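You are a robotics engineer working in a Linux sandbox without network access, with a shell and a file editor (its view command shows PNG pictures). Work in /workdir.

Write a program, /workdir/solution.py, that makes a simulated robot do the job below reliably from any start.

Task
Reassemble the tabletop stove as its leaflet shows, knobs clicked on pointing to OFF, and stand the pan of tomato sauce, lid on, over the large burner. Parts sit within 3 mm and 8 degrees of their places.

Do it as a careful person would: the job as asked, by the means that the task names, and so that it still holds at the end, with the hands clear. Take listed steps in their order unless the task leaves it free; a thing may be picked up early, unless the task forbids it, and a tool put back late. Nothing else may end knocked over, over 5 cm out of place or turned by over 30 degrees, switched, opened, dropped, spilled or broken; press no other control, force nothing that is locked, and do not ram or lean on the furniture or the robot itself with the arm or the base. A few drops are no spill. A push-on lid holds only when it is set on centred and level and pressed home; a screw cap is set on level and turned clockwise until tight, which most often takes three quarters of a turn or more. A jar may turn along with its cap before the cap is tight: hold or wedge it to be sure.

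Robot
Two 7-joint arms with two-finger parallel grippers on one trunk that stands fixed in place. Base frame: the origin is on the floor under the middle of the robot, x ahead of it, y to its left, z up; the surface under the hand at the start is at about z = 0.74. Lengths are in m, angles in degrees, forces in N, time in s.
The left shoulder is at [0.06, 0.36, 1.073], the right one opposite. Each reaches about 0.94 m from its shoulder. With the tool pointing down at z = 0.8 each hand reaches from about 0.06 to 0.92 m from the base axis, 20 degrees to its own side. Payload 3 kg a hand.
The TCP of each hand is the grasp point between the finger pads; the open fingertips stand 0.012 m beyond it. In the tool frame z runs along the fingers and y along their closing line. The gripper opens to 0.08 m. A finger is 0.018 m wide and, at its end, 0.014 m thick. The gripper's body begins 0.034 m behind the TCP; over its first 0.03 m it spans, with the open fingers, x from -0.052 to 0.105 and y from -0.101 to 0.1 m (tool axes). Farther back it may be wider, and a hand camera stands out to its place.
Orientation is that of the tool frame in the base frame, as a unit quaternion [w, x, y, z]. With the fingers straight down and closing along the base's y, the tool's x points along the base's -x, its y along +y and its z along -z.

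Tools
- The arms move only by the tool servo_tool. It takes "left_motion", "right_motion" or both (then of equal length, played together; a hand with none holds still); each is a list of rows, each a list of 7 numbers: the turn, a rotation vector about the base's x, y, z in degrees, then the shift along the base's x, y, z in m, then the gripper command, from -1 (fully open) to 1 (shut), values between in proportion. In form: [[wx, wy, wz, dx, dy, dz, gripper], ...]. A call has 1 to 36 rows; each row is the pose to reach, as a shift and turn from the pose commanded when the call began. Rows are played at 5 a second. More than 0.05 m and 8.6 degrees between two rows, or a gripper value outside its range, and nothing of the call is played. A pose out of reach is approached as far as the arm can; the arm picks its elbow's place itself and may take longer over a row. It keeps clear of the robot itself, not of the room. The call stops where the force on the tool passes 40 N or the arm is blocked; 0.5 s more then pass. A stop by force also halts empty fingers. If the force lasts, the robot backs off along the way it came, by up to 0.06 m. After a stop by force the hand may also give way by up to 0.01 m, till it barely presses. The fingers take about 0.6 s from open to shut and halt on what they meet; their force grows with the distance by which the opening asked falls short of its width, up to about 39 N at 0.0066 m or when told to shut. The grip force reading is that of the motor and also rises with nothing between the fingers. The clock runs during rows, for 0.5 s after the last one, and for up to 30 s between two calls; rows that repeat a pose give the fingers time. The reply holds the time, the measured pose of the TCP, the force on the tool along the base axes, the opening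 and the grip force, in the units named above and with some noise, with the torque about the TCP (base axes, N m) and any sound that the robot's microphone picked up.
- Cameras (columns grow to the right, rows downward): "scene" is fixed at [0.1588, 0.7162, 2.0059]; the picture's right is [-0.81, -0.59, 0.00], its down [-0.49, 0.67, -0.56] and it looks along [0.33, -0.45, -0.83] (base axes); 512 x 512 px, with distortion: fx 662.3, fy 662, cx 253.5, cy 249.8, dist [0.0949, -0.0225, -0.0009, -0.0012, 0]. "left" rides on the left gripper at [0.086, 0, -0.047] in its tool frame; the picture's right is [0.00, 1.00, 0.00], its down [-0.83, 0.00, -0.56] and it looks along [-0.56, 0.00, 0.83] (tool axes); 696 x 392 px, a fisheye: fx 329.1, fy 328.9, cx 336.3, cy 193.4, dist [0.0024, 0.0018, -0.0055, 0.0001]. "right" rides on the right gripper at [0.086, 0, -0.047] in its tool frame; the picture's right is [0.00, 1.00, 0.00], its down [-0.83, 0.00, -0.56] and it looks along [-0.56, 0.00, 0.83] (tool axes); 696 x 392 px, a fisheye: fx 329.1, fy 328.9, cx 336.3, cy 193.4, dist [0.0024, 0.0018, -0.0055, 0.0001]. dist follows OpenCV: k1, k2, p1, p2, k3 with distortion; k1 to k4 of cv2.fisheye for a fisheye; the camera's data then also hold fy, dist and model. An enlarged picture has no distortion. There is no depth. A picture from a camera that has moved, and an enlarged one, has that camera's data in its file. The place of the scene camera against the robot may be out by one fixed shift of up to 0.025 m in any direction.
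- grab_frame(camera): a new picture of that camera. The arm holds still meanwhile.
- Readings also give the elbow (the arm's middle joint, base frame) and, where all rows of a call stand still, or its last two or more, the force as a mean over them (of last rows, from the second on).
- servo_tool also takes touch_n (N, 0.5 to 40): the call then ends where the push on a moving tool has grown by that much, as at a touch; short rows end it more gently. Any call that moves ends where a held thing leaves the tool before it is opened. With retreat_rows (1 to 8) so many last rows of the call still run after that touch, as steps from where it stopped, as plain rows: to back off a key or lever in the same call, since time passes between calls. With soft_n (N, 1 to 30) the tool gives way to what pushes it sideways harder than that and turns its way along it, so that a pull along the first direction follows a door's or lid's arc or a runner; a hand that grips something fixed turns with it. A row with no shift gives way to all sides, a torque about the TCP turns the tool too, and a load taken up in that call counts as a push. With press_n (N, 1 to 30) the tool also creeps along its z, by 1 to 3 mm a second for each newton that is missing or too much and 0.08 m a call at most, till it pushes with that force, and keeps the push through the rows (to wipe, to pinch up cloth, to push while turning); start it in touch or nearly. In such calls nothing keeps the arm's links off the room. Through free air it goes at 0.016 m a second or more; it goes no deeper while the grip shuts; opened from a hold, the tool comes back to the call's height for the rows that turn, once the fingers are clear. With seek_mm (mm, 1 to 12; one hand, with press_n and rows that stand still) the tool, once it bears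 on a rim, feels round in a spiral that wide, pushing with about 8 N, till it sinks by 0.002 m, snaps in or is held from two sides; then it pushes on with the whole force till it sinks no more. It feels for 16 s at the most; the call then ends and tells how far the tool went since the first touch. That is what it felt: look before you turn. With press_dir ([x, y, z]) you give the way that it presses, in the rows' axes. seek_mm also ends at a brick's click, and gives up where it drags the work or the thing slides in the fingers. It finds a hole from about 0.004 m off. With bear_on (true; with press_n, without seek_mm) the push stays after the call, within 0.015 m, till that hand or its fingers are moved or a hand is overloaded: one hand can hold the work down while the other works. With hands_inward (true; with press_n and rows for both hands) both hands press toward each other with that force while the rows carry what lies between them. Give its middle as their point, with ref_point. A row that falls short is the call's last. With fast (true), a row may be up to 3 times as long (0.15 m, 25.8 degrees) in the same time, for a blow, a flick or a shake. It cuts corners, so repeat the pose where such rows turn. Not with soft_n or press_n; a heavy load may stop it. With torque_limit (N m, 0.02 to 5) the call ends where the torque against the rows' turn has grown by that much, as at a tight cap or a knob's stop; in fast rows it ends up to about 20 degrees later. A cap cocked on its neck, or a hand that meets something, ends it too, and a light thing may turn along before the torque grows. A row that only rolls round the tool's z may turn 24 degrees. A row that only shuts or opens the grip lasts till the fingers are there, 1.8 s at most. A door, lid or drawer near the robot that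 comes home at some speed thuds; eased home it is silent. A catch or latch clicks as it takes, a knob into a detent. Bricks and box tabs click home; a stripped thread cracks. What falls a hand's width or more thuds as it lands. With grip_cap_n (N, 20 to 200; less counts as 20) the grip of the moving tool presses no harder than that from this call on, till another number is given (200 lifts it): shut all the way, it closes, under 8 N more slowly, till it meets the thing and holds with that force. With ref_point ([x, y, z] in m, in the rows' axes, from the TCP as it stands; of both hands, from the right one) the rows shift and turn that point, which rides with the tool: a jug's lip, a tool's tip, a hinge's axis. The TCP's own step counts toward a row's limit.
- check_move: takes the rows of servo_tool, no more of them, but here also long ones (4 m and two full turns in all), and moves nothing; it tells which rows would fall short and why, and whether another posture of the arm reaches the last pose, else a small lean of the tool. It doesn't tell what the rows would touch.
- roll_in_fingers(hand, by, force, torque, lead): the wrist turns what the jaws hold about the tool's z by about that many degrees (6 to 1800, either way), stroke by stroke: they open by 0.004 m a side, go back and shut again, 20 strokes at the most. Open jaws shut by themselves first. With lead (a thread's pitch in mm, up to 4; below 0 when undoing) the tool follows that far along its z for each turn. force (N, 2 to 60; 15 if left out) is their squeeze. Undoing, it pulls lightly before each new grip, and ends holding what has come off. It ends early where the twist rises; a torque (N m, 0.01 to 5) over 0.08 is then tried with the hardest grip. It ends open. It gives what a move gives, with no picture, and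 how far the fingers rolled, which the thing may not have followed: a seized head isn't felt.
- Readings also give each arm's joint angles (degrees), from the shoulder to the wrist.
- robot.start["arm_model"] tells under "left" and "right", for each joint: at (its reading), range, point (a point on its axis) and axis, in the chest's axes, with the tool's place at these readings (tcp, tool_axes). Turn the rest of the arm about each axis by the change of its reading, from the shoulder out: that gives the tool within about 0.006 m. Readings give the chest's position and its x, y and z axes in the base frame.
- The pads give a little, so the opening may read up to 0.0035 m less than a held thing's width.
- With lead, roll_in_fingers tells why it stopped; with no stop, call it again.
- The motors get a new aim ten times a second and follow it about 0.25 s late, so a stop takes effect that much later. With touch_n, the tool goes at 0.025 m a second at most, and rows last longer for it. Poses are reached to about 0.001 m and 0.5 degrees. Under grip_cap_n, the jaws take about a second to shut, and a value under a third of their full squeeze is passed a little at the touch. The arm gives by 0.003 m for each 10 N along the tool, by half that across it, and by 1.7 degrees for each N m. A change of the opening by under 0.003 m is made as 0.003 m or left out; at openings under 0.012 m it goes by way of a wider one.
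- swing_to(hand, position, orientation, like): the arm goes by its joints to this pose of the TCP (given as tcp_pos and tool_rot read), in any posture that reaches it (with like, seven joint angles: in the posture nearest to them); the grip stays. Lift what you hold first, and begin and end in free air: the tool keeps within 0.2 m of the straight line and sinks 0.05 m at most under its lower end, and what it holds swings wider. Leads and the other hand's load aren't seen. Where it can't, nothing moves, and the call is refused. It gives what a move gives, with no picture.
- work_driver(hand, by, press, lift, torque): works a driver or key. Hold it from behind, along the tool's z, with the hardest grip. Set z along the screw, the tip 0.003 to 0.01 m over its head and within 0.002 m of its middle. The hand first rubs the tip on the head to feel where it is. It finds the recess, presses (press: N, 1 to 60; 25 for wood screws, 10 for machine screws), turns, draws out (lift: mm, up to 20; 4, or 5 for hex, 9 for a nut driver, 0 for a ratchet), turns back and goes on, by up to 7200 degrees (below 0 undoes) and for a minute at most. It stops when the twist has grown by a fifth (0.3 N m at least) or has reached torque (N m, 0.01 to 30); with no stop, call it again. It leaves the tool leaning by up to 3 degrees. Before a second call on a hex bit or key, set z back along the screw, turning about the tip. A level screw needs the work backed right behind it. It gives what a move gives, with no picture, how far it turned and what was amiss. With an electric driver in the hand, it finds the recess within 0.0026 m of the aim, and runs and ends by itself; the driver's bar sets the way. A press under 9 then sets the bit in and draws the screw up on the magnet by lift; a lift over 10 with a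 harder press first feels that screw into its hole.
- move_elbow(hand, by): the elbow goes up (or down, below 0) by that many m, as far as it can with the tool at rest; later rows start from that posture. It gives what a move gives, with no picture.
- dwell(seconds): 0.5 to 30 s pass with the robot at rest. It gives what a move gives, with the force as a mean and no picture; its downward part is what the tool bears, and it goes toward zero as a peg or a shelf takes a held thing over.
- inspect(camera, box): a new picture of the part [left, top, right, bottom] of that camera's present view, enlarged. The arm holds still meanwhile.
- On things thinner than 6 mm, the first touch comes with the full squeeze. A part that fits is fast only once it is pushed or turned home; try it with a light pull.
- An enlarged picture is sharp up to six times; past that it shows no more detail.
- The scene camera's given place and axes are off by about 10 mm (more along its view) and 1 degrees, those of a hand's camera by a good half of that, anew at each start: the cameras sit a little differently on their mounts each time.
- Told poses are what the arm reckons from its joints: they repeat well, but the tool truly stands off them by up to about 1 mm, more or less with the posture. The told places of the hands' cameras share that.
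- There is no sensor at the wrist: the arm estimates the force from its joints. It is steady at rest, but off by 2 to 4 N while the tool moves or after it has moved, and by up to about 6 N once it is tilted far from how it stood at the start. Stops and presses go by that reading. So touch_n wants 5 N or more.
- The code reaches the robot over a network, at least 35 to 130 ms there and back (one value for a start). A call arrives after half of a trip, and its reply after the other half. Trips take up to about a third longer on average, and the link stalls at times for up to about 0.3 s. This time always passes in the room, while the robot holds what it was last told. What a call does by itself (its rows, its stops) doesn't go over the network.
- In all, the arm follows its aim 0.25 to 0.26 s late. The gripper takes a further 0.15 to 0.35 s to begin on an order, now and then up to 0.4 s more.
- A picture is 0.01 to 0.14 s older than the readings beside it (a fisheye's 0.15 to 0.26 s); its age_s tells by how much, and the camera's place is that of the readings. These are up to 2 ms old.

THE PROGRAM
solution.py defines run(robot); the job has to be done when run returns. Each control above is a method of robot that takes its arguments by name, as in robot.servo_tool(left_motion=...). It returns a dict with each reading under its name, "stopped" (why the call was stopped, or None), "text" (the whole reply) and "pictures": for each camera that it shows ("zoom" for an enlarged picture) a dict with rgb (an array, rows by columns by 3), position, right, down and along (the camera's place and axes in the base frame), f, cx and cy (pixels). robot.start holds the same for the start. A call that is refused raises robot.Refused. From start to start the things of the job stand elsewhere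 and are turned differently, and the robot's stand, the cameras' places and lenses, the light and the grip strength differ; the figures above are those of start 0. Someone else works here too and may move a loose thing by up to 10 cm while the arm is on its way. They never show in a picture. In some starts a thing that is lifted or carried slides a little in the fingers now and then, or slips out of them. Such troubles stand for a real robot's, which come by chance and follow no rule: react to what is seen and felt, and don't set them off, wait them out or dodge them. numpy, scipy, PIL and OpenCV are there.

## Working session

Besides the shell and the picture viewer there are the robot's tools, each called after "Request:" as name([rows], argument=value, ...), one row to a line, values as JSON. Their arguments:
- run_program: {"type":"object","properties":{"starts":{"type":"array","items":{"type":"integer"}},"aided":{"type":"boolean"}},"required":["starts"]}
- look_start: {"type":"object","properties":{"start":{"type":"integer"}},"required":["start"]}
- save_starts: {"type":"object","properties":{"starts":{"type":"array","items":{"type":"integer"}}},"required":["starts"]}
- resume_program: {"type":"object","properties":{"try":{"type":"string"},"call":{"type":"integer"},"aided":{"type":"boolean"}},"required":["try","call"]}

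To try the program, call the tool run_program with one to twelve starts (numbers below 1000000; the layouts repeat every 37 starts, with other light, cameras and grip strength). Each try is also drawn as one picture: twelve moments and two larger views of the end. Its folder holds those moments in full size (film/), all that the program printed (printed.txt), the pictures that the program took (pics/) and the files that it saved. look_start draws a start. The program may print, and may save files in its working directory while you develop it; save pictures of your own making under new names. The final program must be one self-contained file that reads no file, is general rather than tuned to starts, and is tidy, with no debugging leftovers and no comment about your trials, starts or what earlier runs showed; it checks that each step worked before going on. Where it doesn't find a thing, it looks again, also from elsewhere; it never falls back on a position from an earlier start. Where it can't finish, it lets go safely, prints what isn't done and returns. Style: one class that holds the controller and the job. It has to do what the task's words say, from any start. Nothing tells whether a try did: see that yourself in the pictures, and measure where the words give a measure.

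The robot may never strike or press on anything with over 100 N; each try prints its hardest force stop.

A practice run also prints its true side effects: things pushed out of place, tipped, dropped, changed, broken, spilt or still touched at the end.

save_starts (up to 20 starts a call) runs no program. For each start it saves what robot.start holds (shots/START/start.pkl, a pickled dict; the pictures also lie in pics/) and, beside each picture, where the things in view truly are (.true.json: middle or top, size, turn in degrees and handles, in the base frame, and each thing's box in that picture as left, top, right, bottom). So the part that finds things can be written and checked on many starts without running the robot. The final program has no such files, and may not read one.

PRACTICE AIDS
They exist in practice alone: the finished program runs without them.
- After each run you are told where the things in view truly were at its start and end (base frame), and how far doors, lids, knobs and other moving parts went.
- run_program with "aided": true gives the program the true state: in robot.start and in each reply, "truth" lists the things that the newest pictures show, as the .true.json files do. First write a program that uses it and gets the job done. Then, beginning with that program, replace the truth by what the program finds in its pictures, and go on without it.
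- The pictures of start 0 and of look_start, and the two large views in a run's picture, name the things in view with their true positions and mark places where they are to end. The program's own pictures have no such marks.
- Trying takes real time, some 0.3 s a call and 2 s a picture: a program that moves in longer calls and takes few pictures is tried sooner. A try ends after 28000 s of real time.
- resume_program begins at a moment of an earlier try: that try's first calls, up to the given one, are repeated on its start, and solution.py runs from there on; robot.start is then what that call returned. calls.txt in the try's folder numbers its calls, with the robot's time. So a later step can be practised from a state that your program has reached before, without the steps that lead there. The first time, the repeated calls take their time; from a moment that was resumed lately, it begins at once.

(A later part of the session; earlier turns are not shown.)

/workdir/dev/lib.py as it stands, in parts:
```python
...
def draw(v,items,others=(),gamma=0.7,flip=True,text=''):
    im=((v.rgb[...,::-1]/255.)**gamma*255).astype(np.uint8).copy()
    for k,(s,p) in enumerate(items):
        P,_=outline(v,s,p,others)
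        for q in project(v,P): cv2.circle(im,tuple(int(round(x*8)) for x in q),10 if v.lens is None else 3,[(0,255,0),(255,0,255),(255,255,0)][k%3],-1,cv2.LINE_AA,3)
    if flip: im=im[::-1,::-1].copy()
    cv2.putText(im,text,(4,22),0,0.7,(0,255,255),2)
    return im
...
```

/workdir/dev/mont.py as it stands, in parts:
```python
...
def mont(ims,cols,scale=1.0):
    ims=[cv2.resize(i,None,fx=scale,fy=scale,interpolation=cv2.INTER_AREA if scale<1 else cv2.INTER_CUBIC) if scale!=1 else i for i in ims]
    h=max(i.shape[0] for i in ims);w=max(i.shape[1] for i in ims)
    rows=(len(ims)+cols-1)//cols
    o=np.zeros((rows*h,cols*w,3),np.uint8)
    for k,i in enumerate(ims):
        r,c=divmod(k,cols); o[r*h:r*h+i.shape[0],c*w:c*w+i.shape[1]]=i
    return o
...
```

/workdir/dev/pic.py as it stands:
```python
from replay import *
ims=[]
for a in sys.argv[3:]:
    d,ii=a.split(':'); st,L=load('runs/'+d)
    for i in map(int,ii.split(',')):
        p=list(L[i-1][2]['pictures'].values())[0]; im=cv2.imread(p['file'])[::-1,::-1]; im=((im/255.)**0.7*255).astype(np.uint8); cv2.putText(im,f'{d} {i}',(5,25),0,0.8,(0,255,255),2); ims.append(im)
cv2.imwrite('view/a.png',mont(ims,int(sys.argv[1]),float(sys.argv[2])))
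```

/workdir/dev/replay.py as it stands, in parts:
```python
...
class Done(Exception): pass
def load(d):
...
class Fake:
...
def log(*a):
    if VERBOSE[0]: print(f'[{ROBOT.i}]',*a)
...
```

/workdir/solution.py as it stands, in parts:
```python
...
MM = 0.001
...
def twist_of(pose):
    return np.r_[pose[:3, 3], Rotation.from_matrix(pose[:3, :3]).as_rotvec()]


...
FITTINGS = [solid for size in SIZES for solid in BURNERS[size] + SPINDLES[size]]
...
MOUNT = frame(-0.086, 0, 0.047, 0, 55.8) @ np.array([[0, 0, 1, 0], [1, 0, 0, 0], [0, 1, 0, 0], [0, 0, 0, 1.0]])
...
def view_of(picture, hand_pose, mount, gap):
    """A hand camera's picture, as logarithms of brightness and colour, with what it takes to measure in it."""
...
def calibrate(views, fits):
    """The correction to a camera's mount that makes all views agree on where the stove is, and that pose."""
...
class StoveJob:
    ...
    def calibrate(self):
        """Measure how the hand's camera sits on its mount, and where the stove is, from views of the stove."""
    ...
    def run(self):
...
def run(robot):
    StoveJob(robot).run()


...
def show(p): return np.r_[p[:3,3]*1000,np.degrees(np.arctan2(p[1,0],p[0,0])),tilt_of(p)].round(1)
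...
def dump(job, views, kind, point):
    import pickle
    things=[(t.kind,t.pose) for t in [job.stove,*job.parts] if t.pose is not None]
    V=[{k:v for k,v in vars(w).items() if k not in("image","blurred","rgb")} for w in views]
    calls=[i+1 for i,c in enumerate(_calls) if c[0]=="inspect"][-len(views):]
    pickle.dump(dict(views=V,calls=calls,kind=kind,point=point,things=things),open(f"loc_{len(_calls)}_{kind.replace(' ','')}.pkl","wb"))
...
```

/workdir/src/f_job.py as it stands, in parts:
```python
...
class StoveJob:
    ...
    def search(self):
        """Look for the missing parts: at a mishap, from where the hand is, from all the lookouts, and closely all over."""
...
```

```bash
cd /workdir; grep "calibrated\|close\|CHECK\|s tube" runs/021_start211/dbg.txt | head -14 | cut -c1-140; sed -n '/^\[465\] 914s/,$p' runs/021_start211/dbg.txt | grep -v " found " | head -60 | cut -c1-140; grep -h "calibrated" runs/020*/dbg.txt | cut -c1-120
```

```text
[21] right calibrated [ 591.9 -119.2  787.9    8.4    0.2] 1.05 [0.79, 0.8, 0.78, 0.78, 0.77, 0.76]
[40] left calibrated [ 591.9 -119.9  789.6    8.3    0. ] 0.49 [0.85, 0.8, 0.85, 0.81, 0.8, 0.82]
[40] 88s tube [758.3  88.2 740.   -0.    0. ] -> place left [50.  4.  0.] [ 0.599  0.028  0.82  48.294  4.     0.   ] 1.2
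[45]    close [758.1  88.4 739.3  -0.    0. ] 0.89 81 off [-0.5  0.2  0.4]
[62]    CHECK tube [-0.6 -0.2  0.1] [-0.4  0.3  0. ] 0.89 61
[62] 150s tube [794.9  97.  740.    0.    0. ] -> place left [-140.    4.    0.] [   0.62    -0.116    0.821 -141.695    4.      -0.013] 1.3
[68]    close [794.2  97.  738.9  -0.    0. ] 0.88 81 off [-0.1  0.3 -0.3]
[81]    CHECK tube [ 0.6 -0.1  0.4] [0.  0.2 0. ] 0.89 61
[81] 182s tube [767.1  -6.  740.   -0.    0. ] -> place right [-80.   8.   0.] [  0.64   -0.259   0.821 -31.741   8.016   0.012] 1.7
[87]    close [766.7  -4.2 738.1   0.    0.2] 0.91 81 off [ 1.5 -0.6 -1.6]
[105]    CHECK tube [0.1 0.1 0.1] [0.5 0.1 0. ] 0.87 61
[111]    close [690.6 350.6 739.7  12.7   0. ] 0.78 289 off [-0.5 -0.4  0.2]
[210]    close [418.9 180.6 738.1  -3.4   0.3] 0.76 319 off [-0.5 -0.1 -0.5]
[223]    CHECK large crown [ 0.8  0.1 -0. ] [ 0.1 -0.1  0.9] 0.57 313
[465] 914s medium cap [ 798.5 -207.5  740.    -0.     0. ] -> place right [-20.   4.   0.] [  0.621  -0.119   0.833 -33.437   4.163  -0.012]
[466] unwind [-103.5, 12.1, 134.3, 126.7, -9.6, 62.0, 35.9]
[467]     to [2.6, -9.3, 24.9, 127.0, 4.5, 61.4, 25.1]
[470]    above [ 798.6 -207.1  737.4    0.     0. ] 0.9 91 
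[471]    short 0.8 off [ 0.1 -0.3] push 1.0
[472]    close [ 797.8 -206.8  737.6   -0.     0.3] 0.83 90 off [-1.   0.2 -0.6]
[474]    gap 0.0486 of 0.05
[478]    hold [0.4 0.2 0.3] [-0.3  0.2 -0.3] 0.83 79
[478]    base [-0.1  0.8 -0.2] 0.2 223
[478] TROUBLE the place for the medium cap is not where it was
[482]    hold [-0. -0. -0.] [ 0.4 -0.2  0.2] 0.78 79
[484]    short -1.4 off [-0.2  0.1] push 1.0
[498] unwind [45.2, -30.6, -33.2, 142.9, -18.2, 64.6, 23.9]
[499]     to [4.8, -25.8, 3.7, 143.8, 1.6, 61.5, 7.2]
[505] 979s medium cap [ 799.4 -208.2  740.    -0.     0. ] -> place right [-20.   4.   0.] [  0.621  -0.119   0.833 -33.437   4.163  -0.012]
[509]    above [ 799.  -207.5  737.5   -0.     0. ] 0.91 91 
[510]    short 0.8 off [0.4 0.5] push 2.7
[511]    close [ 798.5 -207.1  737.9    0.     0.1] 0.83 91 off [-0.8 -0.3 -0.4]
[513]    gap 0.0486 of 0.05
[517]    hold [-0.2  0.2 -0.2] [-0.1 -0.1 -0.1] 0.84 78
[517]    base [-0.2  1.1 -0.2] 0.19 221
[517] TROUBLE the place for the medium cap is not where it was
[521]    hold [-0.1  0.1  0.1] [ 0.2 -0.1  0.1] 0.81 79
[523]    short -2.0 off [-0.   0.6] push 1.2
[542] 1058s medium cap [ 799.8 -207.7  740.    -0.     0. ] -> place right [-20.   4.   0.] [  0.621  -0.119   0.833 -33.437   4.163  -0.012
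[546]    above [ 799.5 -207.1  737.4    0.     0. ] 0.91 90 
[547]    short 1.1 off [-0.3  0.6] push 3.0
[548]    close [ 798.8 -206.6  738.2    0.     0.2] 0.81 91 off [-0.4 -0.3 -0.4]
[549]    gap 0.0486 of 0.05
[553]    hold [-0.2  0.2  0. ] [ 0.   0.1 -0. ] 0.82 79
[553]    base [-0.1  1.1  0. ] 0.18 224
[553] TROUBLE the place for the medium cap is not where it was
[557]    hold [-0.  0.  0.] [ 0.2 -0.2  0.1] 0.8 79
[559]    short -1.0 off [ 0.4 -0.1] push 0.5
[578] 1134s small cap [ 798.1 -297.6  740.    -0.     0. ] -> place right [-30.   4.   0.] [  0.641  -0.26    0.834 -39.4     3.02   -0.144]
[582]    above [ 797.3 -297.1  737.9   -0.     0. ] 0.85 74 
[583]    short 0.3 off [0.2 0.3] push 2.4
[584]    close [ 797.  -297.   737.8   -0.     0.1] 0.83 74 off [-0.4 -0.4 -0.4]
[585]    gap 0.0389 of 0.04
[589]    hold [-0.1  0.1 -0.1] [0.1 0.  0. ] 0.86 59
[589]    base [ 0.3 -0.1  0.4] 0.2 224
[589] TROUBLE the place for the small cap is not where it was
[593]    hold [-0.2  0.1  0.2] [-0.1  0.1 -0.1] 0.84 60
[595]    short -1.5 off [-0.4  0.5] push -1.0
[614] 1208s medium cap [ 800.3 -207.8  740.    -0.     0. ] -> place right [-20.   4.   0.] [  0.621  -0.119   0.833 -33.437   4.163  -0.012
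[618]    above [ 800.  -207.   737.3   -0.     0. ] 0.9 90 
[619]    short 1.0 off [-0.1 -0.2] push 2.8
[620]    close [ 799.3 -206.6  738.     0.     0.2] 0.82 91 off [-0.8  0.3 -0.4]
[622]    gap 0.0486 of 0.05
[626]    hold [0.4 0.2 0.1] [-0.2 -0.1 -0.2] 0.82 79
[626]    base [-0.2  1.2  0.4] 0.2 231
[626] TROUBLE the place for the medium cap is not where it was
[630]    hold [ 0.   0.1 -0.1] [ 0.1 -0.   0.1] 0.77 79
[632]    short -1.6 off [-0.6 -0.5] push 0.4
[651] 1285s medium cap [ 800. -208.  740.   -0.    0.] -> place right [-20.   4.   0.] [  0.621  -0.119   0.833 -33.437   4.163  -0.012] 1.2
[655]    above [ 799.4 -207.7  737.5   -0.     0. ] 0.92 91 
[656]    short 0.8 off [ 0.6 -0.1] push 2.4
[657]    close [ 799.  -207.2  737.9   -0.     0.1] 0.83 90 off [-1.2  0.3 -0.5]
[659]    gap 0.0493 of 0.05
[663]    hold [ 0.2  0.2 -0.1] [-0.2  0.1 -0.2] 0.84 83
[21] right calibrated [ 604.6 -104.1  790.1   -5.3    0. ] 0.47 [0.86, 0.84, 0.85, 0.84, 0.85, 0.83]
[40] left calibrated [ 604.  -104.3  790.3   -5.3    0. ] 0.56 [0.84, 0.82, 0.83, 0.8, 0.78, 0.8]
[21] right calibrated [609.5 -98.1 789.5  -1.2   0.1] 0.58 [0.81, 0.81, 0.78, 0.81, 0.8, 0.8]
[40] left calibrated [610.1 -98.4 790.5  -1.1   0.1] 0.6 [0.86, 0.86, 0.88, 0.84, 0.85, 0.85]
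[21] right calibrated [ 607.7 -107.7  790.2    5.4    0. ] 0.53 [0.83, 0.83, 0.8, 0.82, 0.8, 0.82]
[40] left calibrated [ 607.6 -107.5  790.3    5.4    0. ] 0.47 [0.85, 0.83, 0.87, 0.82, 0.82, 0.81]
[21] right calibrated [ 592.8 -125.9  789.6    0.9    0. ] 0.56 [0.79, 0.79, 0.77, 0.79, 0.76, 0.76]
[40] left calibrated [ 592.2 -126.   790.3    1.1    0. ] 0.63 [0.84, 0.83, 0.86, 0.81, 0.81, 0.82]
[21] right calibrated [ 600.1 -105.7  790.1    6.1    0.1] 0.73 [0.78, 0.78, 0.75, 0.78, 0.76, 0.76]
[40] left calibrated [ 599.7 -105.6  790.3    6.1    0. ] 0.44 [0.84, 0.82, 0.86, 0.81, 0.79, 0.81]
[21] right calibrated [610.8 -96.1 790.1  -0.9   0.1] 0.46 [0.85, 0.86, 0.85, 0.83, 0.8, 0.84]
[40] left calibrated [610.7 -95.8 790.2  -0.8   0. ] 0.53 [0.85, 0.84, 0.87, 0.83, 0.84, 0.83]
[21] right calibrated [ 604.4 -104.2  789.9   -5.3    0. ] 0.61 [0.8, 0.81, 0.78, 0.8, 0.8, 0.78]
[40] left calibrated [ 604.6 -104.4  790.    -5.2    0. ] 0.56 [0.83, 0.83, 0.83, 0.81, 0.79, 0.8]
[21] right calibrated [ 623.4 -106.6  790.3    1.7    0.1] 0.65 [0.77, 0.8, 0.75, 0.77, 0.75, 0.74]
[40] left calibrated [ 623.1 -105.9  790.4    1.8    0.1] 0.61 [0.83, 0.79, 0.83, 0.8, 0.78, 0.79]
[21] right calibrated [ 594.8 -111.3  790.1    2.3    0.1] 0.78 [0.85, 0.84, 0.82, 0.84, 0.82, 0.83]
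[40] left calibrated [ 594.3 -111.6  789.7    2.3    0.1] 0.49 [0.86, 0.83, 0.87, 0.82, 0.81, 0.84]
[21] right calibrated [ 649.8 -117.4  789.8    0.8    0. ] 0.57 [0.84, 0.84, 0.86, 0.86, 0.82, 0.84]
[40] left calibrated [ 649.7 -117.6  790.1    0.8    0.1] 0.66 [0.87, 0.84, 0.88, 0.86, 0.86, 0.86]
[21] right calibrated [ 630.1 -126.6  790.4   -2.     0.1] 0.64 [0.86, 0.85, 0.85, 0.84, 0.82, 0.84]
[40] left calibrated [ 628.9 -126.7  790.6   -2.1    0. ] 0.43 [0.84, 0.8, 0.84, 0.81, 0.79, 0.81]
[21] right calibrated [ 640.5 -104.4  790.3    2.7    0.1] 0.48 [0.85, 0.85, 0.84, 0.85, 0.84, 0.85]
[40] left calibrated [ 640.2 -104.8  789.9    2.6    0. ] 0.62 [0.87, 0.84, 0.88, 0.83, 0.85, 0.84]
```

```bash
cd /workdir/dev; cat > t_cal.py <<'EOF'
import replay, lib
from replay import *
import os
def collect(d):
    f=d+'/cal.pkl'
    if os.path.exists(f): return pickle.load(open(f,'rb'))
    src=open(d+'/solution.py').read().split('# ---- development only')[0]
    m={}; exec(src,m); m['log']=lambda *a:None; m['show']=lambda p:0; m['first_hit']=first_hit
    R=Fake(d,60); job=m['StoveJob'](R); R.job=job; out=[]; plain=m['calibrate']
    def cal(views,fits):
        out.append(([Record(**{**vars(v),'image':None,'blurred':{}}) for v in views],fits)); return plain(views,fits)
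    m['calibrate']=cal
    def stop(*a): raise Done()
    job.detect=stop
    try: job.run()
    except Done: pass
    pickle.dump(out,open(f,'wb')); return out
def revive(v):
    v.image=view_of(dict(rgb=v.rgb,f=1,cx=0,cy=0),v.hand,MOUNT,0.08).image; return v
if __name__=='__main__':
    for d in sys.argv[1:]:
        if not os.path.exists(d+'/log.pkl'): continue
        for views,fits in collect(d):
            c,pose,err=calibrate(views,fits); print(d,show(pose),round(err,2),'corr',(twist_of(c)[:3]/MM).round(1),np.degrees(twist_of(c)[3:]).round(2))
            if err>0.9:
                ims=[]
                for v,f in zip(views,fits):
                    e=twist_of(inv(pose)@v.camera@c@inv(v.camera)@f.pose); print('   ',(e[:3]/MM).round(1),np.degrees(e[3:]).round(2),round(f.found,2),f.points,show(f.pose))
                    ims.append(draw(revive(v),[(FITTINGS,f.pose)]))
                cv2.imwrite('/workdir/view/a.png',mont(ims,3,0.95))
EOF
python3 t_cal.py ../runs/021_start211
```

```text
../runs/021_start211 [ 591.86 -119.25  787.93    8.35    0.19] 1.05 corr [1.2 5.  2. ] [0.35 0.07 0.67]
    [ 0.1  0.2 -0. ] [ 0.03 -0.03 -0.04] 0.79 801 [ 589.23 -121.67  788.07    8.83    0.71]
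    [ 0.1 -0.3 -0.7] [-0.15 -0.23 -0.06] 0.8 607 [ 586.36 -118.87  787.41    8.92    0.77]
    [0.2 0.1 0.2] [-0.04 -0.1   0.02] 0.78 721 [ 587.73 -116.61  787.05    8.89    0.52]
    [-0.4 -0.1  0. ] [-0.05  0.01  0.02] 0.78 1152 [ 592.65 -123.33  788.32    8.88    0.7 ]
    [-0.   0.6  0.3] [ 0.27 -0.08  0.07] 0.77 757 [ 595.42 -116.24  788.65    9.02    0.61]
    [ 0.1 -0.3 -0.4] [-0.01  0.18 -0.03] 0.76 828 [ 594.17 -122.25  788.1     8.83    0.58]
../runs/021_start211 [ 591.86 -119.89  789.55    8.29    0.01] 0.49 corr [ 2.7 -5.2  4.2] [ 0.12  0.8  -0.06]
```

View /workdir/view/a.png

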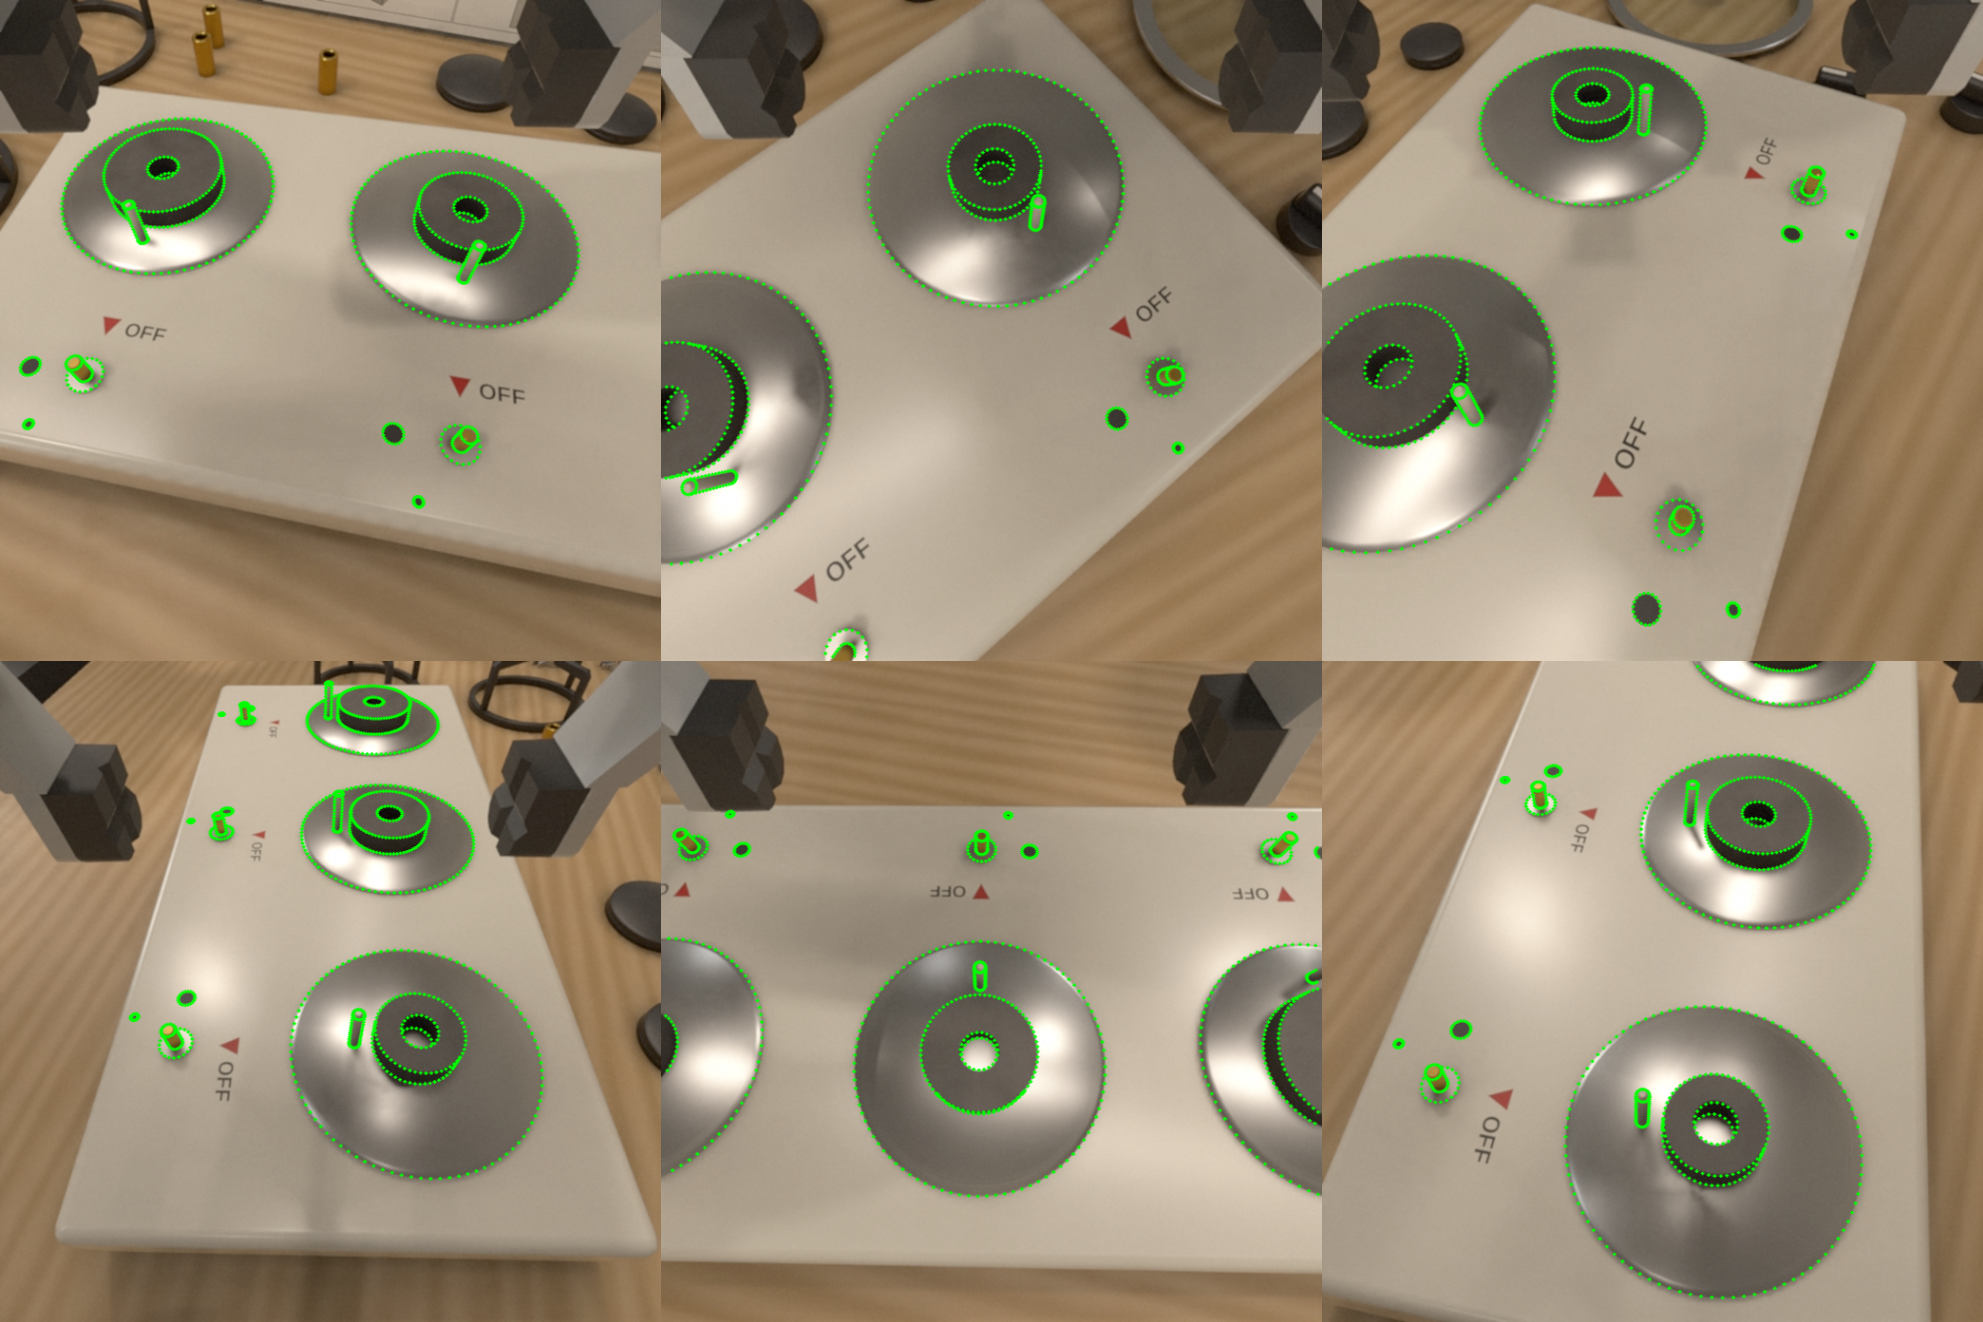

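```bash
cd /workdir; grep -v "! the force" runs/021_start212/dbg.txt | sed -n "/MISTURN/,\$p" | awk '!/ found / || /tube|crown/' | head -120 | cut -c1-130
```

```text
[109] MISTURN
[111]    short 3.3 off [ 1.1 -1.2] push 4.9
[114]    hold [0.4 0.1 0.2] [-0.6  3.3  1.2] 0.69 300
[116]    short 3.8 off [ 1.  -1.5] push 7.9
[119]    hold [0.1 0.  0. ] [-0.   0.9  0.3] 0.7 300
[121]    short 2.9 off [ 0.3 -0.4] push 8.7
[124]    hold [ 0.   0.  -0.1] [-0.3 -0.4  0.9] 0.7 299
[125]    miss [ 1.4 -1.7  2.3] [-0.3 -0.5  0.7]
[126]    short 2.2 off [ 0.8 -0. ] push 5.6
[129]    hold [ 0.1 -0.  -0.5] [0.  1.3 7. ] 0.67 303
[131]    short 0.6 off [-1.2  1.2] push 4.6
[133]    miss [ 1.2  5.3 -2.4] [ 0.2  0.5 -0.1]
[135]    base [-0.2  0.1  0.1] 0.76 129
[135]    CHECK large crown [ 0.6  1.6 -0. ] [0.  0.1 1.8] 0.55 319
[135] 251s small crown [827.6 360.8 740.   46.3   0. ] -> stopover left [-4. -0.  0.] [  0.42    0.18    0.754 -44.441  -0.      0
[138]    above [827.4 360.4 740.3  46.6   0. ] 0.67 263 
[139]    short 0.3 off [-0.2 -0.3] push 0.4
[140]    close [827.3 360.6 740.   46.6   0.2] 0.76 236 off [ 0.1  0.5 -0.6]
[141]    gap 0.0394 of 0.04
[146]    hold [-0.7 -0.   0. ] [ 0.   0.1 -1. ] 0.75 214
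[148]    short 0.3 off [0.8 0.4] push 5.2
[151] 283s small crown [420.8 180.4 740.    5.5   0. ] -> place right [-4.  4.  0.] [ 0.637 -0.268  0.821 -4.441  4.006 -0.022] 1.
[155]    above [421.  180.5 740.1   5.7   0. ] 0.75 267 
[156]    short -0.3 off [0.4 0.4] push -1.1
[157]    close [421.  180.6 740.4   5.4   0.1] 0.8 251 off [-0.4 -0.3  0.6]
[158]    gap 0.0388 of 0.04
[162]    hold [ 0.1 -0.1 -0.2] [-0.  -0.2  0.3] 0.71 233
[162]    base [ 0.5 -0.1 -0.1] 0.86 225
[164]    hold [-0.1 -0.   0.1] [-0.1  0.1 -0.1] 0.71 233
[164]    base [0.1 0.1 0.1] 0.8 426
[164] MISTURN
[166]    short 7.5 off [ 1.6 -0.3] push 1.3
[168]    hold [ 1.1  0.1 -0.1] [-0.1 12.   1.3] 0.74 216
[170]    short 6.6 off [ 1.5 -0. ] push -2.3
[172]    hold [ 1.1 -0.   0.2] [ 0.1 12.2  0.1] 0.69 204
[172] TROUBLE the small crown does not go into its place
[177]    hold [ 0.1  0.  -0.1] [ 0.1 -0.6 -0. ] 0.76 196
[179]    short -0.1 off [ 0.1 -0.1] push 4.1
[198] found small crown [401.2 300.2 740.4  20.4   0. ] 0.75 0.38
[198] found medium crown [926.8 325.1 740.4 -67.8   0. ] 0.69 0.26
[205]    still knob False [-0.5 -0.2  0. ] 0.2 0.94 327
[205]    still medium cap False [-0.4  0.3  0. ] 1.2 0.93 243
[205]    still tube True [-0.3 -0.2 -0.7] 0.8 0.44 185
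[205]    still tube True [ 0.4 -0.6  0.2] 1.4 0.88 183
[205] 403s small crown [401.2 300.2 740.   20.4   0. ] -> place right [20.  4.  0.] [ 0.637 -0.268  0.821  5.663  4.005 -0.018] 1.
[208]    above [401.  300.1 739.9  20.4   0. ] 0.74 257 
[209]    short -0.2 off [0.7 0. ] push 0.2
[210]    close [401.2 300.  740.5  20.5   0.1] 0.81 240 off [-0.6  0.1  0.7]
[212]    gap 0.0394 of 0.04
[215]    ! the held thing left the tool; the commanded p None
[215] TROUBLE the small crown slipped out of the fingers
[224] located small crown [523.6  11.2 797.6  15.9  22.8] 0.74
[224]    still small crown False [-0.  0.  0.] 0.0 0.74 767
[224]    still large crown True [ 0.4  0.1 -0.1] 0.2 0.75 940
[224]    still tube True [0.7 0.8 0. ] 0.4 0.91 117
[224] clear small crown [523.6  11.2 797.6  15.9  22.8] 10 0.7
[224] 438s small crown [523.6  11.2 797.6  15.9  22.8] -> away right [ 5. 15.  0.] [ 0.498  0.22   0.755  4.151 -8.     0.   ] 0.7
[227]    above [523.5  11.  797.8  15.8  22.8] 0.69 259 
[228]    short -0.1 off [-0.5  0.5] push 0.9
[229]    close [523.5  11.1 798.   15.6  22.9] 0.75 234 off [ 0.4 -0.4  0.4]
[230]    gap 0.0388 of 0.04
[234]    hold [ 0.1 -0.2 -0.1] [ 0.5 -0.1  0.4] 0.77 208
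[236]    short 0.2 off [0.5 0.2] push 1.5
[239] 478s small crown [500.4 220.3 740.   14.1   0. ] -> place right [-26.  -0.   0.] [  0.636  -0.268   0.82  -34.337  -0.008  -
[241]    above [500.1 220.2 740.1  14.3   0. ] 0.72 266 
[242]    short 0.0 off [0.1 0.1] push 1.5
[243]    close [500.1 220.2 740.5  13.8   0.1] 0.8 240 off [-0.1 -0.1  0.4]
[244]    gap 0.0394 of 0.04
[248]    hold [ 0.1 -0.1 -0.3] [-0.  -0.2  0.5] 0.66 221
[248]    base [-0.   0.3  0. ] 0.83 237
[250]    hold [ 0.  0. -0.] [-0.   0.1 -0.5] 0.69 223
[250]    base [ 0.  0. -0.] 0.81 441
[252]    short 13.5 off [ 0.6 -0.2] push -1.1
[254]    hold [-0.1 -0.   0.1] [-0.4 -1.7 -0.2] 0.74 224
[256]    short 13.4 off [0.4 0.7] push -0.6
[258]    hold [-0.2  0.   0.1] [-0.3 -1.7 -0.5] 0.73 228
[260]    short 13.0 off [ 0.5 -0.2] push 2.2
[262]    hold [-0.2  0.   0.1] [-0.1 -2.2 -0.2] 0.73 234
[264]    short 13.3 off [0.1 0.1] push 2.9
[266]    hold [-0.3  0.   0.2] [-0.3 -2.7 -1.2] 0.72 234
[268]    short 13.0 off [0.9 0.1] push 0.5
[270]    hold [-0.3  0.   0.2] [ 0. -3. -1.] 0.74 235
[272]    short 13.1 off [0.1 0.8] push -0.5
[274]    hold [-0.1  0.   0.1] [ 0. -1.  0.] 0.69 235
[276]    short 13.2 off [0.6 0.2] push 1.7
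[278]    hold [-0.1 -0.   0. ] [ 0.1 -1.2 -0.2] 0.72 238
[280]    short 13.4 off [0.8 0.5] push 2.6
[282]    hold [-0.  0.  0.] [ 0.  -0.1 -0.1] 0.69 238
[284]    short 13.7 off [ 0.8 -0.6] push 1.5
[286]    hold [-0.1 -0.   0. ] [ 0.  -0.3 -0. ] 0.72 238
[288]    short 13.6 off [0.6 0.4] push 0.1
[290]    hold [-0.1 -0.   0.1] [ 0.1 -0.3 -0.2] 0.69 238
[290] TROUBLE the small crown does not go into its place
[294]    hold [ 0.1 -0.  -0.1] [ 0.1 -0.  -0.2] 0.82 238
[296]    short 0.2 off [0.3 0.5] push 1.2
[315] found small crown [400.8 300.3 739.7  -1.5   0. ] 0.77 0.56
[315] found medium crown [926.2 324.8 741.4 -68.3   0. ] 0.73 0.24
[322]    still knob False [-0.6  0.1  0.3] 0.2 0.93 329
[322]    still medium cap False [-0.1  0.4 -0.4] 1.2 0.92 242
[322]    still tube True [-0.3 -0.5 -0.2] 0.6 0.42 186
[322]    still tube True [-0.1 -0.5 -0.3] 1.0 0.84 183
[322] 620s small crown [400.8 300.3 740.   -1.5   0. ] -> place right [-1.  4.  0.] [ 0.637 -0.268  0.821  5.608  3.997 -0.011] 1.
[326]    above [400.4 300.3 740.   -1.    0. ] 0.69 257 
[327]    short 0.3 off [-0.6  0.2] push 0.1
[328]    close [400.3 300.5 740.4  -1.    0.1] 0.8 240 off [0.4 0.  0.1]
[329]    gap 0.0394 of 0.04
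[333]    hold [-0.4 -0.2 -0. ] [-0.2 -0.6 -0.4] 0.71 225
[333]    base [ 0.  -0.1 -0.1] 0.85 225
[335]    hold [-0.2 -0.   0.1] [-0.1  0.2  0.1] 0.74 225
[335]    base [-0.2 -0.   0. ] 0.81 423
[337]    short 13.8 off [0.8 0.5] push 0.6
[339]    hold [0. 0. 0.] [ 0.  -0.1  0.2] 0.73 225
[341]    short 13.8 off [-0.6 -0.1] push 0.9
[343]    hold [-0. -0.  0.] [-0.1 -0.2 -0.1] 0.73 226
[345]    short 13.4 off [ 0.7 -0.1] push 0.5
[347]    hold [ 0.  0. -0.] [-0. -0. -0.] 0.73 227
[349]    short 13.5 off [1.1 0.7] push -0.3
[351]    hold [-0. -0.  0.] [-0.1 -0.1 -0.1] 0.74 226
[353]    short 13.5 off [0.8 0.2] push 1.4
[355]    hold [-0.  0.  0.] [-0.  -0.1 -0. ] 0.73 226
```

```bash
cd /workdir; python3 dev/pic.py 3 0.8 021_start212:135,172,177,248,254,162
```

```text
(no output)
```

View /workdir/view/a.png

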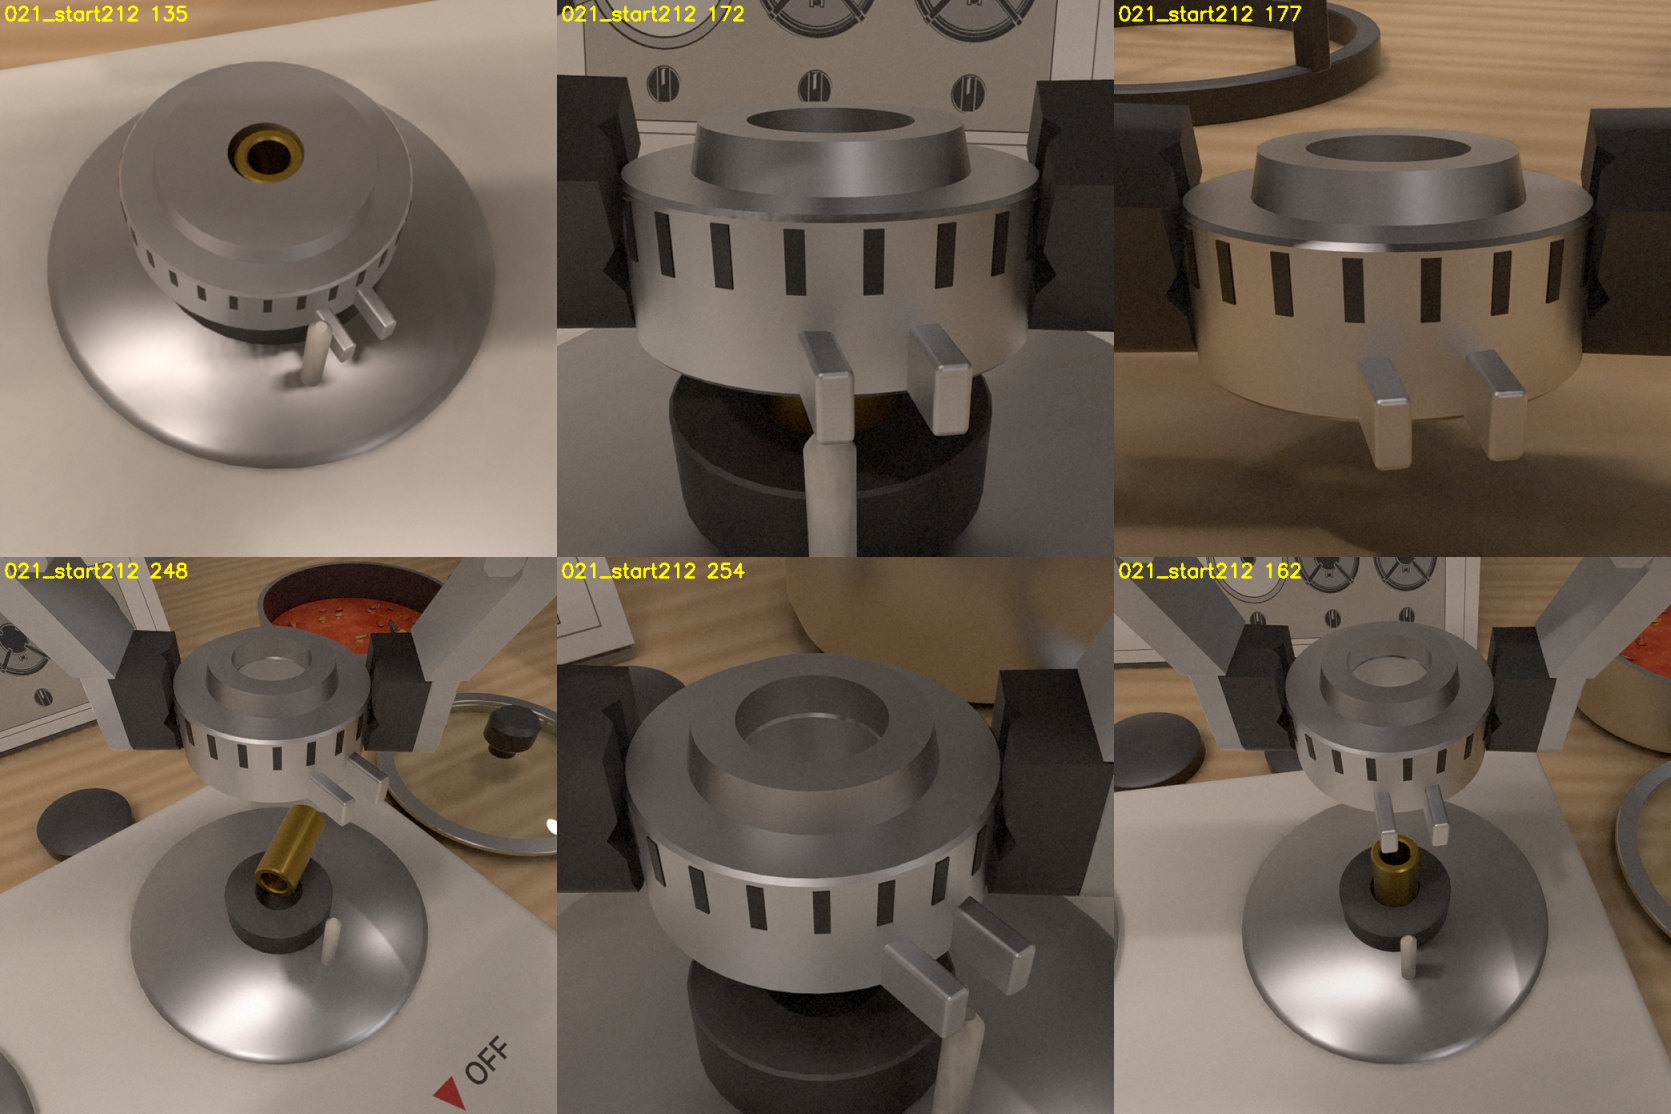

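```bash
cd /workdir; cat runs/01[6-9]*/dbg.txt runs/02*/dbg.txt | grep " still " | python3 -c "
import sys,re,collections,numpy as np
D=collections.defaultdict(list)
for l in sys.stdin:
    m=re.search(r'still ([a-z ]+) (True|False) \[(.*)\] (\S+) (\S+) (\d+)',l)
    if m and int(m[6])>100: D[(m[1].split()[-1],m[2])].append((float(m[5]),int(m[6])))
for k,v in sorted(D.items()): v=sorted(v); print(k,len(v),v[:14],'median',v[len(v)//2])
"; cd dev; for d in ../runs/020_start* ../runs/021_start*; do echo $d; done | xargs -P2 -n4 python3 t_cal.py > /dev/null; ls ../runs/*/cal.pkl | wc -l
```

```text
('cap', 'False') 174 [(0.5, 293), (0.5, 304), (0.51, 229), (0.51, 229), (0.51, 293), (0.52, 248), (0.52, 262), (0.54, 248), (0.54, 262), (0.55, 224), (0.56, 275), (0.56, 304), (0.57, 304), (0.59, 274)] median (0.94, 224)
('cap', 'True') 41 [(0.75, 152), (0.83, 148), (0.83, 222), (0.85, 173), (0.85, 222), (0.85, 272), (0.86, 174), (0.86, 275), (0.86, 317), (0.87, 201), (0.87, 321), (0.88, 210), (0.88, 222), (0.89, 148)] median (0.91, 157)
('crown', 'False') 36 [(0.39, 726), (0.4, 865), (0.41, 743), (0.42, 852), (0.44, 842), (0.6, 883), (0.63, 935), (0.65, 744), (0.66, 408), (0.66, 873), (0.66, 1045), (0.67, 707), (0.68, 812), (0.7, 907)] median (0.73, 901)
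('crown', 'True') 151 [(0.44, 647), (0.46, 667), (0.55, 161), (0.62, 259), (0.62, 694), (0.65, 530), (0.65, 792), (0.66, 486), (0.69, 239), (0.69, 254), (0.69, 663), (0.7, 785), (0.71, 631), (0.71, 794)] median (0.79, 715)
('knob', 'False') 116 [(0.52, 286), (0.52, 335), (0.54, 297), (0.59, 170), (0.63, 164), (0.67, 367), (0.77, 241), (0.77, 331), (0.78, 322), (0.81, 298), (0.83, 311), (0.84, 336), (0.84, 336), (0.85, 325)] median (0.92, 328)
('knob', 'True') 14 [(0.72, 307), (0.78, 320), (0.83, 334), (0.84, 304), (0.84, 332), (0.85, 338), (0.87, 338), (0.91, 319), (0.91, 329), (0.91, 334), (0.91, 335), (0.92, 324), (0.94, 339), (0.95, 331)] median (0.91, 319)
('lid', 'False') 63 [(0.72, 767), (0.78, 801), (0.79, 791), (0.79, 802), (0.8, 647), (0.8, 723), (0.8, 785), (0.8, 794), (0.8, 795), (0.8, 796), (0.81, 645), (0.81, 655), (0.81, 702), (0.81, 739)] median (0.83, 814)
('pan', 'False') 31 [(0.64, 828), (0.69, 1179), (0.72, 1270), (0.73, 1268), (0.74, 1114), (0.75, 1176), (0.76, 1114), (0.76, 1115), (0.76, 1171), (0.76, 1178), (0.76, 1180), (0.76, 1255), (0.77, 1021), (0.77, 1103)] median (0.77, 1177)
('pan', 'True') 1 [(0.63, 350)] median (0.63, 350)
('stand', 'False') 112 [(0.83, 1336), (0.84, 1066), (0.86, 1047), (0.86, 1338), (0.87, 1088), (0.87, 1367), (0.88, 1324), (0.89, 1113), (0.89, 1243), (0.89, 1280), (0.9, 1250), (0.9, 1301), (0.9, 1309), (0.91, 1108)] median (0.93, 1309)
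('stand', 'True') 7 [(0.77, 1275), (0.79, 871), (0.83, 846), (0.84, 631), (0.85, 258), (0.87, 761), (0.89, 593)] median (0.84, 631)
('tube', 'False') 84 [(0.25, 172), (0.27, 150), (0.43, 245), (0.46, 244), (0.46, 244), (0.46, 245), (0.47, 184), (0.47, 243), (0.47, 244), (0.47, 244), (0.47, 244), (0.49, 215), (0.49, 243), (0.49, 244)] median (0.82, 121)
('tube', 'True') 141 [(0.1, 117), (0.13, 107), (0.14, 109), (0.28, 183), (0.36, 183), (0.39, 184), (0.4, 184), (0.41, 185), (0.42, 186), (0.42, 193), (0.43, 185), (0.43, 187), (0.44, 165), (0.44, 185)] median (0.84, 139)
15
```

```bash
cd /workdir; grep " still \(tube\|.* crown\) " runs/01[6-9]*/dbg.txt runs/02*/dbg.txt | awk '{f=$(NF-1); n=$NF; if (f<0.66 && n>100) print}' | sed 's#runs/##; s#/dbg.txt:# #' | awk '{k=$1" "$4" "$5; if (c[k]++<2) print}' | cut -c1-120
```

```text
017_start101 [291]    still medium crown False [ 0. -0. -0.] 0.0 0.6 883
017_start101 [363]    still tube True [-0.3  0.3  0.3] 0.1 0.1 117
017_start101 [363]    still medium crown False [ 0.1 -0.2  0.5] 1.0 0.4 865
017_start101 [481]    still tube False [ 0.5 -0.1  0.4] 0.4 0.27 150
017_start101 [545]    still tube False [-0.1  0.1  0.1] 0.2 0.57 244
017_start102 [223]    still tube True [-0.9  0.7  0.6] 0.4 0.14 109
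017_start102 [223]    still small crown False [-0.2  0.2 -0.7] 0.9 0.41 743
017_start102 [248]    still small crown False [-0.3  0.  -0.4] 1.3 0.39 726
017_start102 [338]    still tube False [ 0.2 -0.2 -0.3] 0.1 0.55 245
017_start102 [416]    still tube False [-0.9  0.7  1.3] 0.9 0.47 244
017_start102 [489]    still medium crown True [ 0.4  0.1 -0.2] 0.9 0.65 530
017_start103 [275]    still small crown True [ 0.3 -0.2 -0.4] 0.8 0.46 667
017_start103 [312]    still small crown True [ 0.7  0.1 -0.1] 1.6 0.44 647
017_start105 [228]    still small crown False [-0. -0. -0.] 0.0 0.65 744
017_start105 [612]    still medium crown True [ 0.3 -1.6 -0.3] 1.1 0.55 161
017_start106 [315]    still tube True [-0.   0.2  0. ] 0.0 0.13 107
017_start106 [315]    still medium crown False [ 0.  -0.2  0. ] 0.8 0.42 852
017_start106 [342]    still medium crown False [0.2 0.3 0. ] 0.4 0.44 842
017_start106 [350]    still tube False [-0.   0.3  0.1] 0.2 0.55 245
017_start106 [397]    still tube False [0.  1.2 0.1] 0.3 0.55 245
018_start112 [272]    still tube False [ 0. -0. -0.] 0.0 0.62 163
018_start114 [268]    still medium crown True [-1.2  0.4  0.2] 0.5 0.65 792
018_start114 [478]    still small crown True [-0.6 -0.2  0.7] 2.0 0.62 259
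018_start131 [181]    still tube False [-0.8  0.1 -0. ] 2.4 0.43 245
019_start109 [305]    still large crown True [-0.3 -0.5  0.6] 0.3 0.62 694
019_start110 [187]    still tube False [-0.1  0.3 -0.2] 0.2 0.25 172
021_start211 [322]    still tube True [-0.7  0.2 -0.3] 0.9 0.28 183
021_start211 [817]    still tube True [-0.6  0.7 -0.2] 0.7 0.54 103
021_start211 [870]    still large crown False [-0.1  0.1 -0.4] 0.6 0.63 935
021_start212 [205]    still tube True [-0.3 -0.2 -0.7] 0.8 0.44 185
021_start212 [322]    still tube True [-0.3 -0.5 -0.2] 0.6 0.42 186
```

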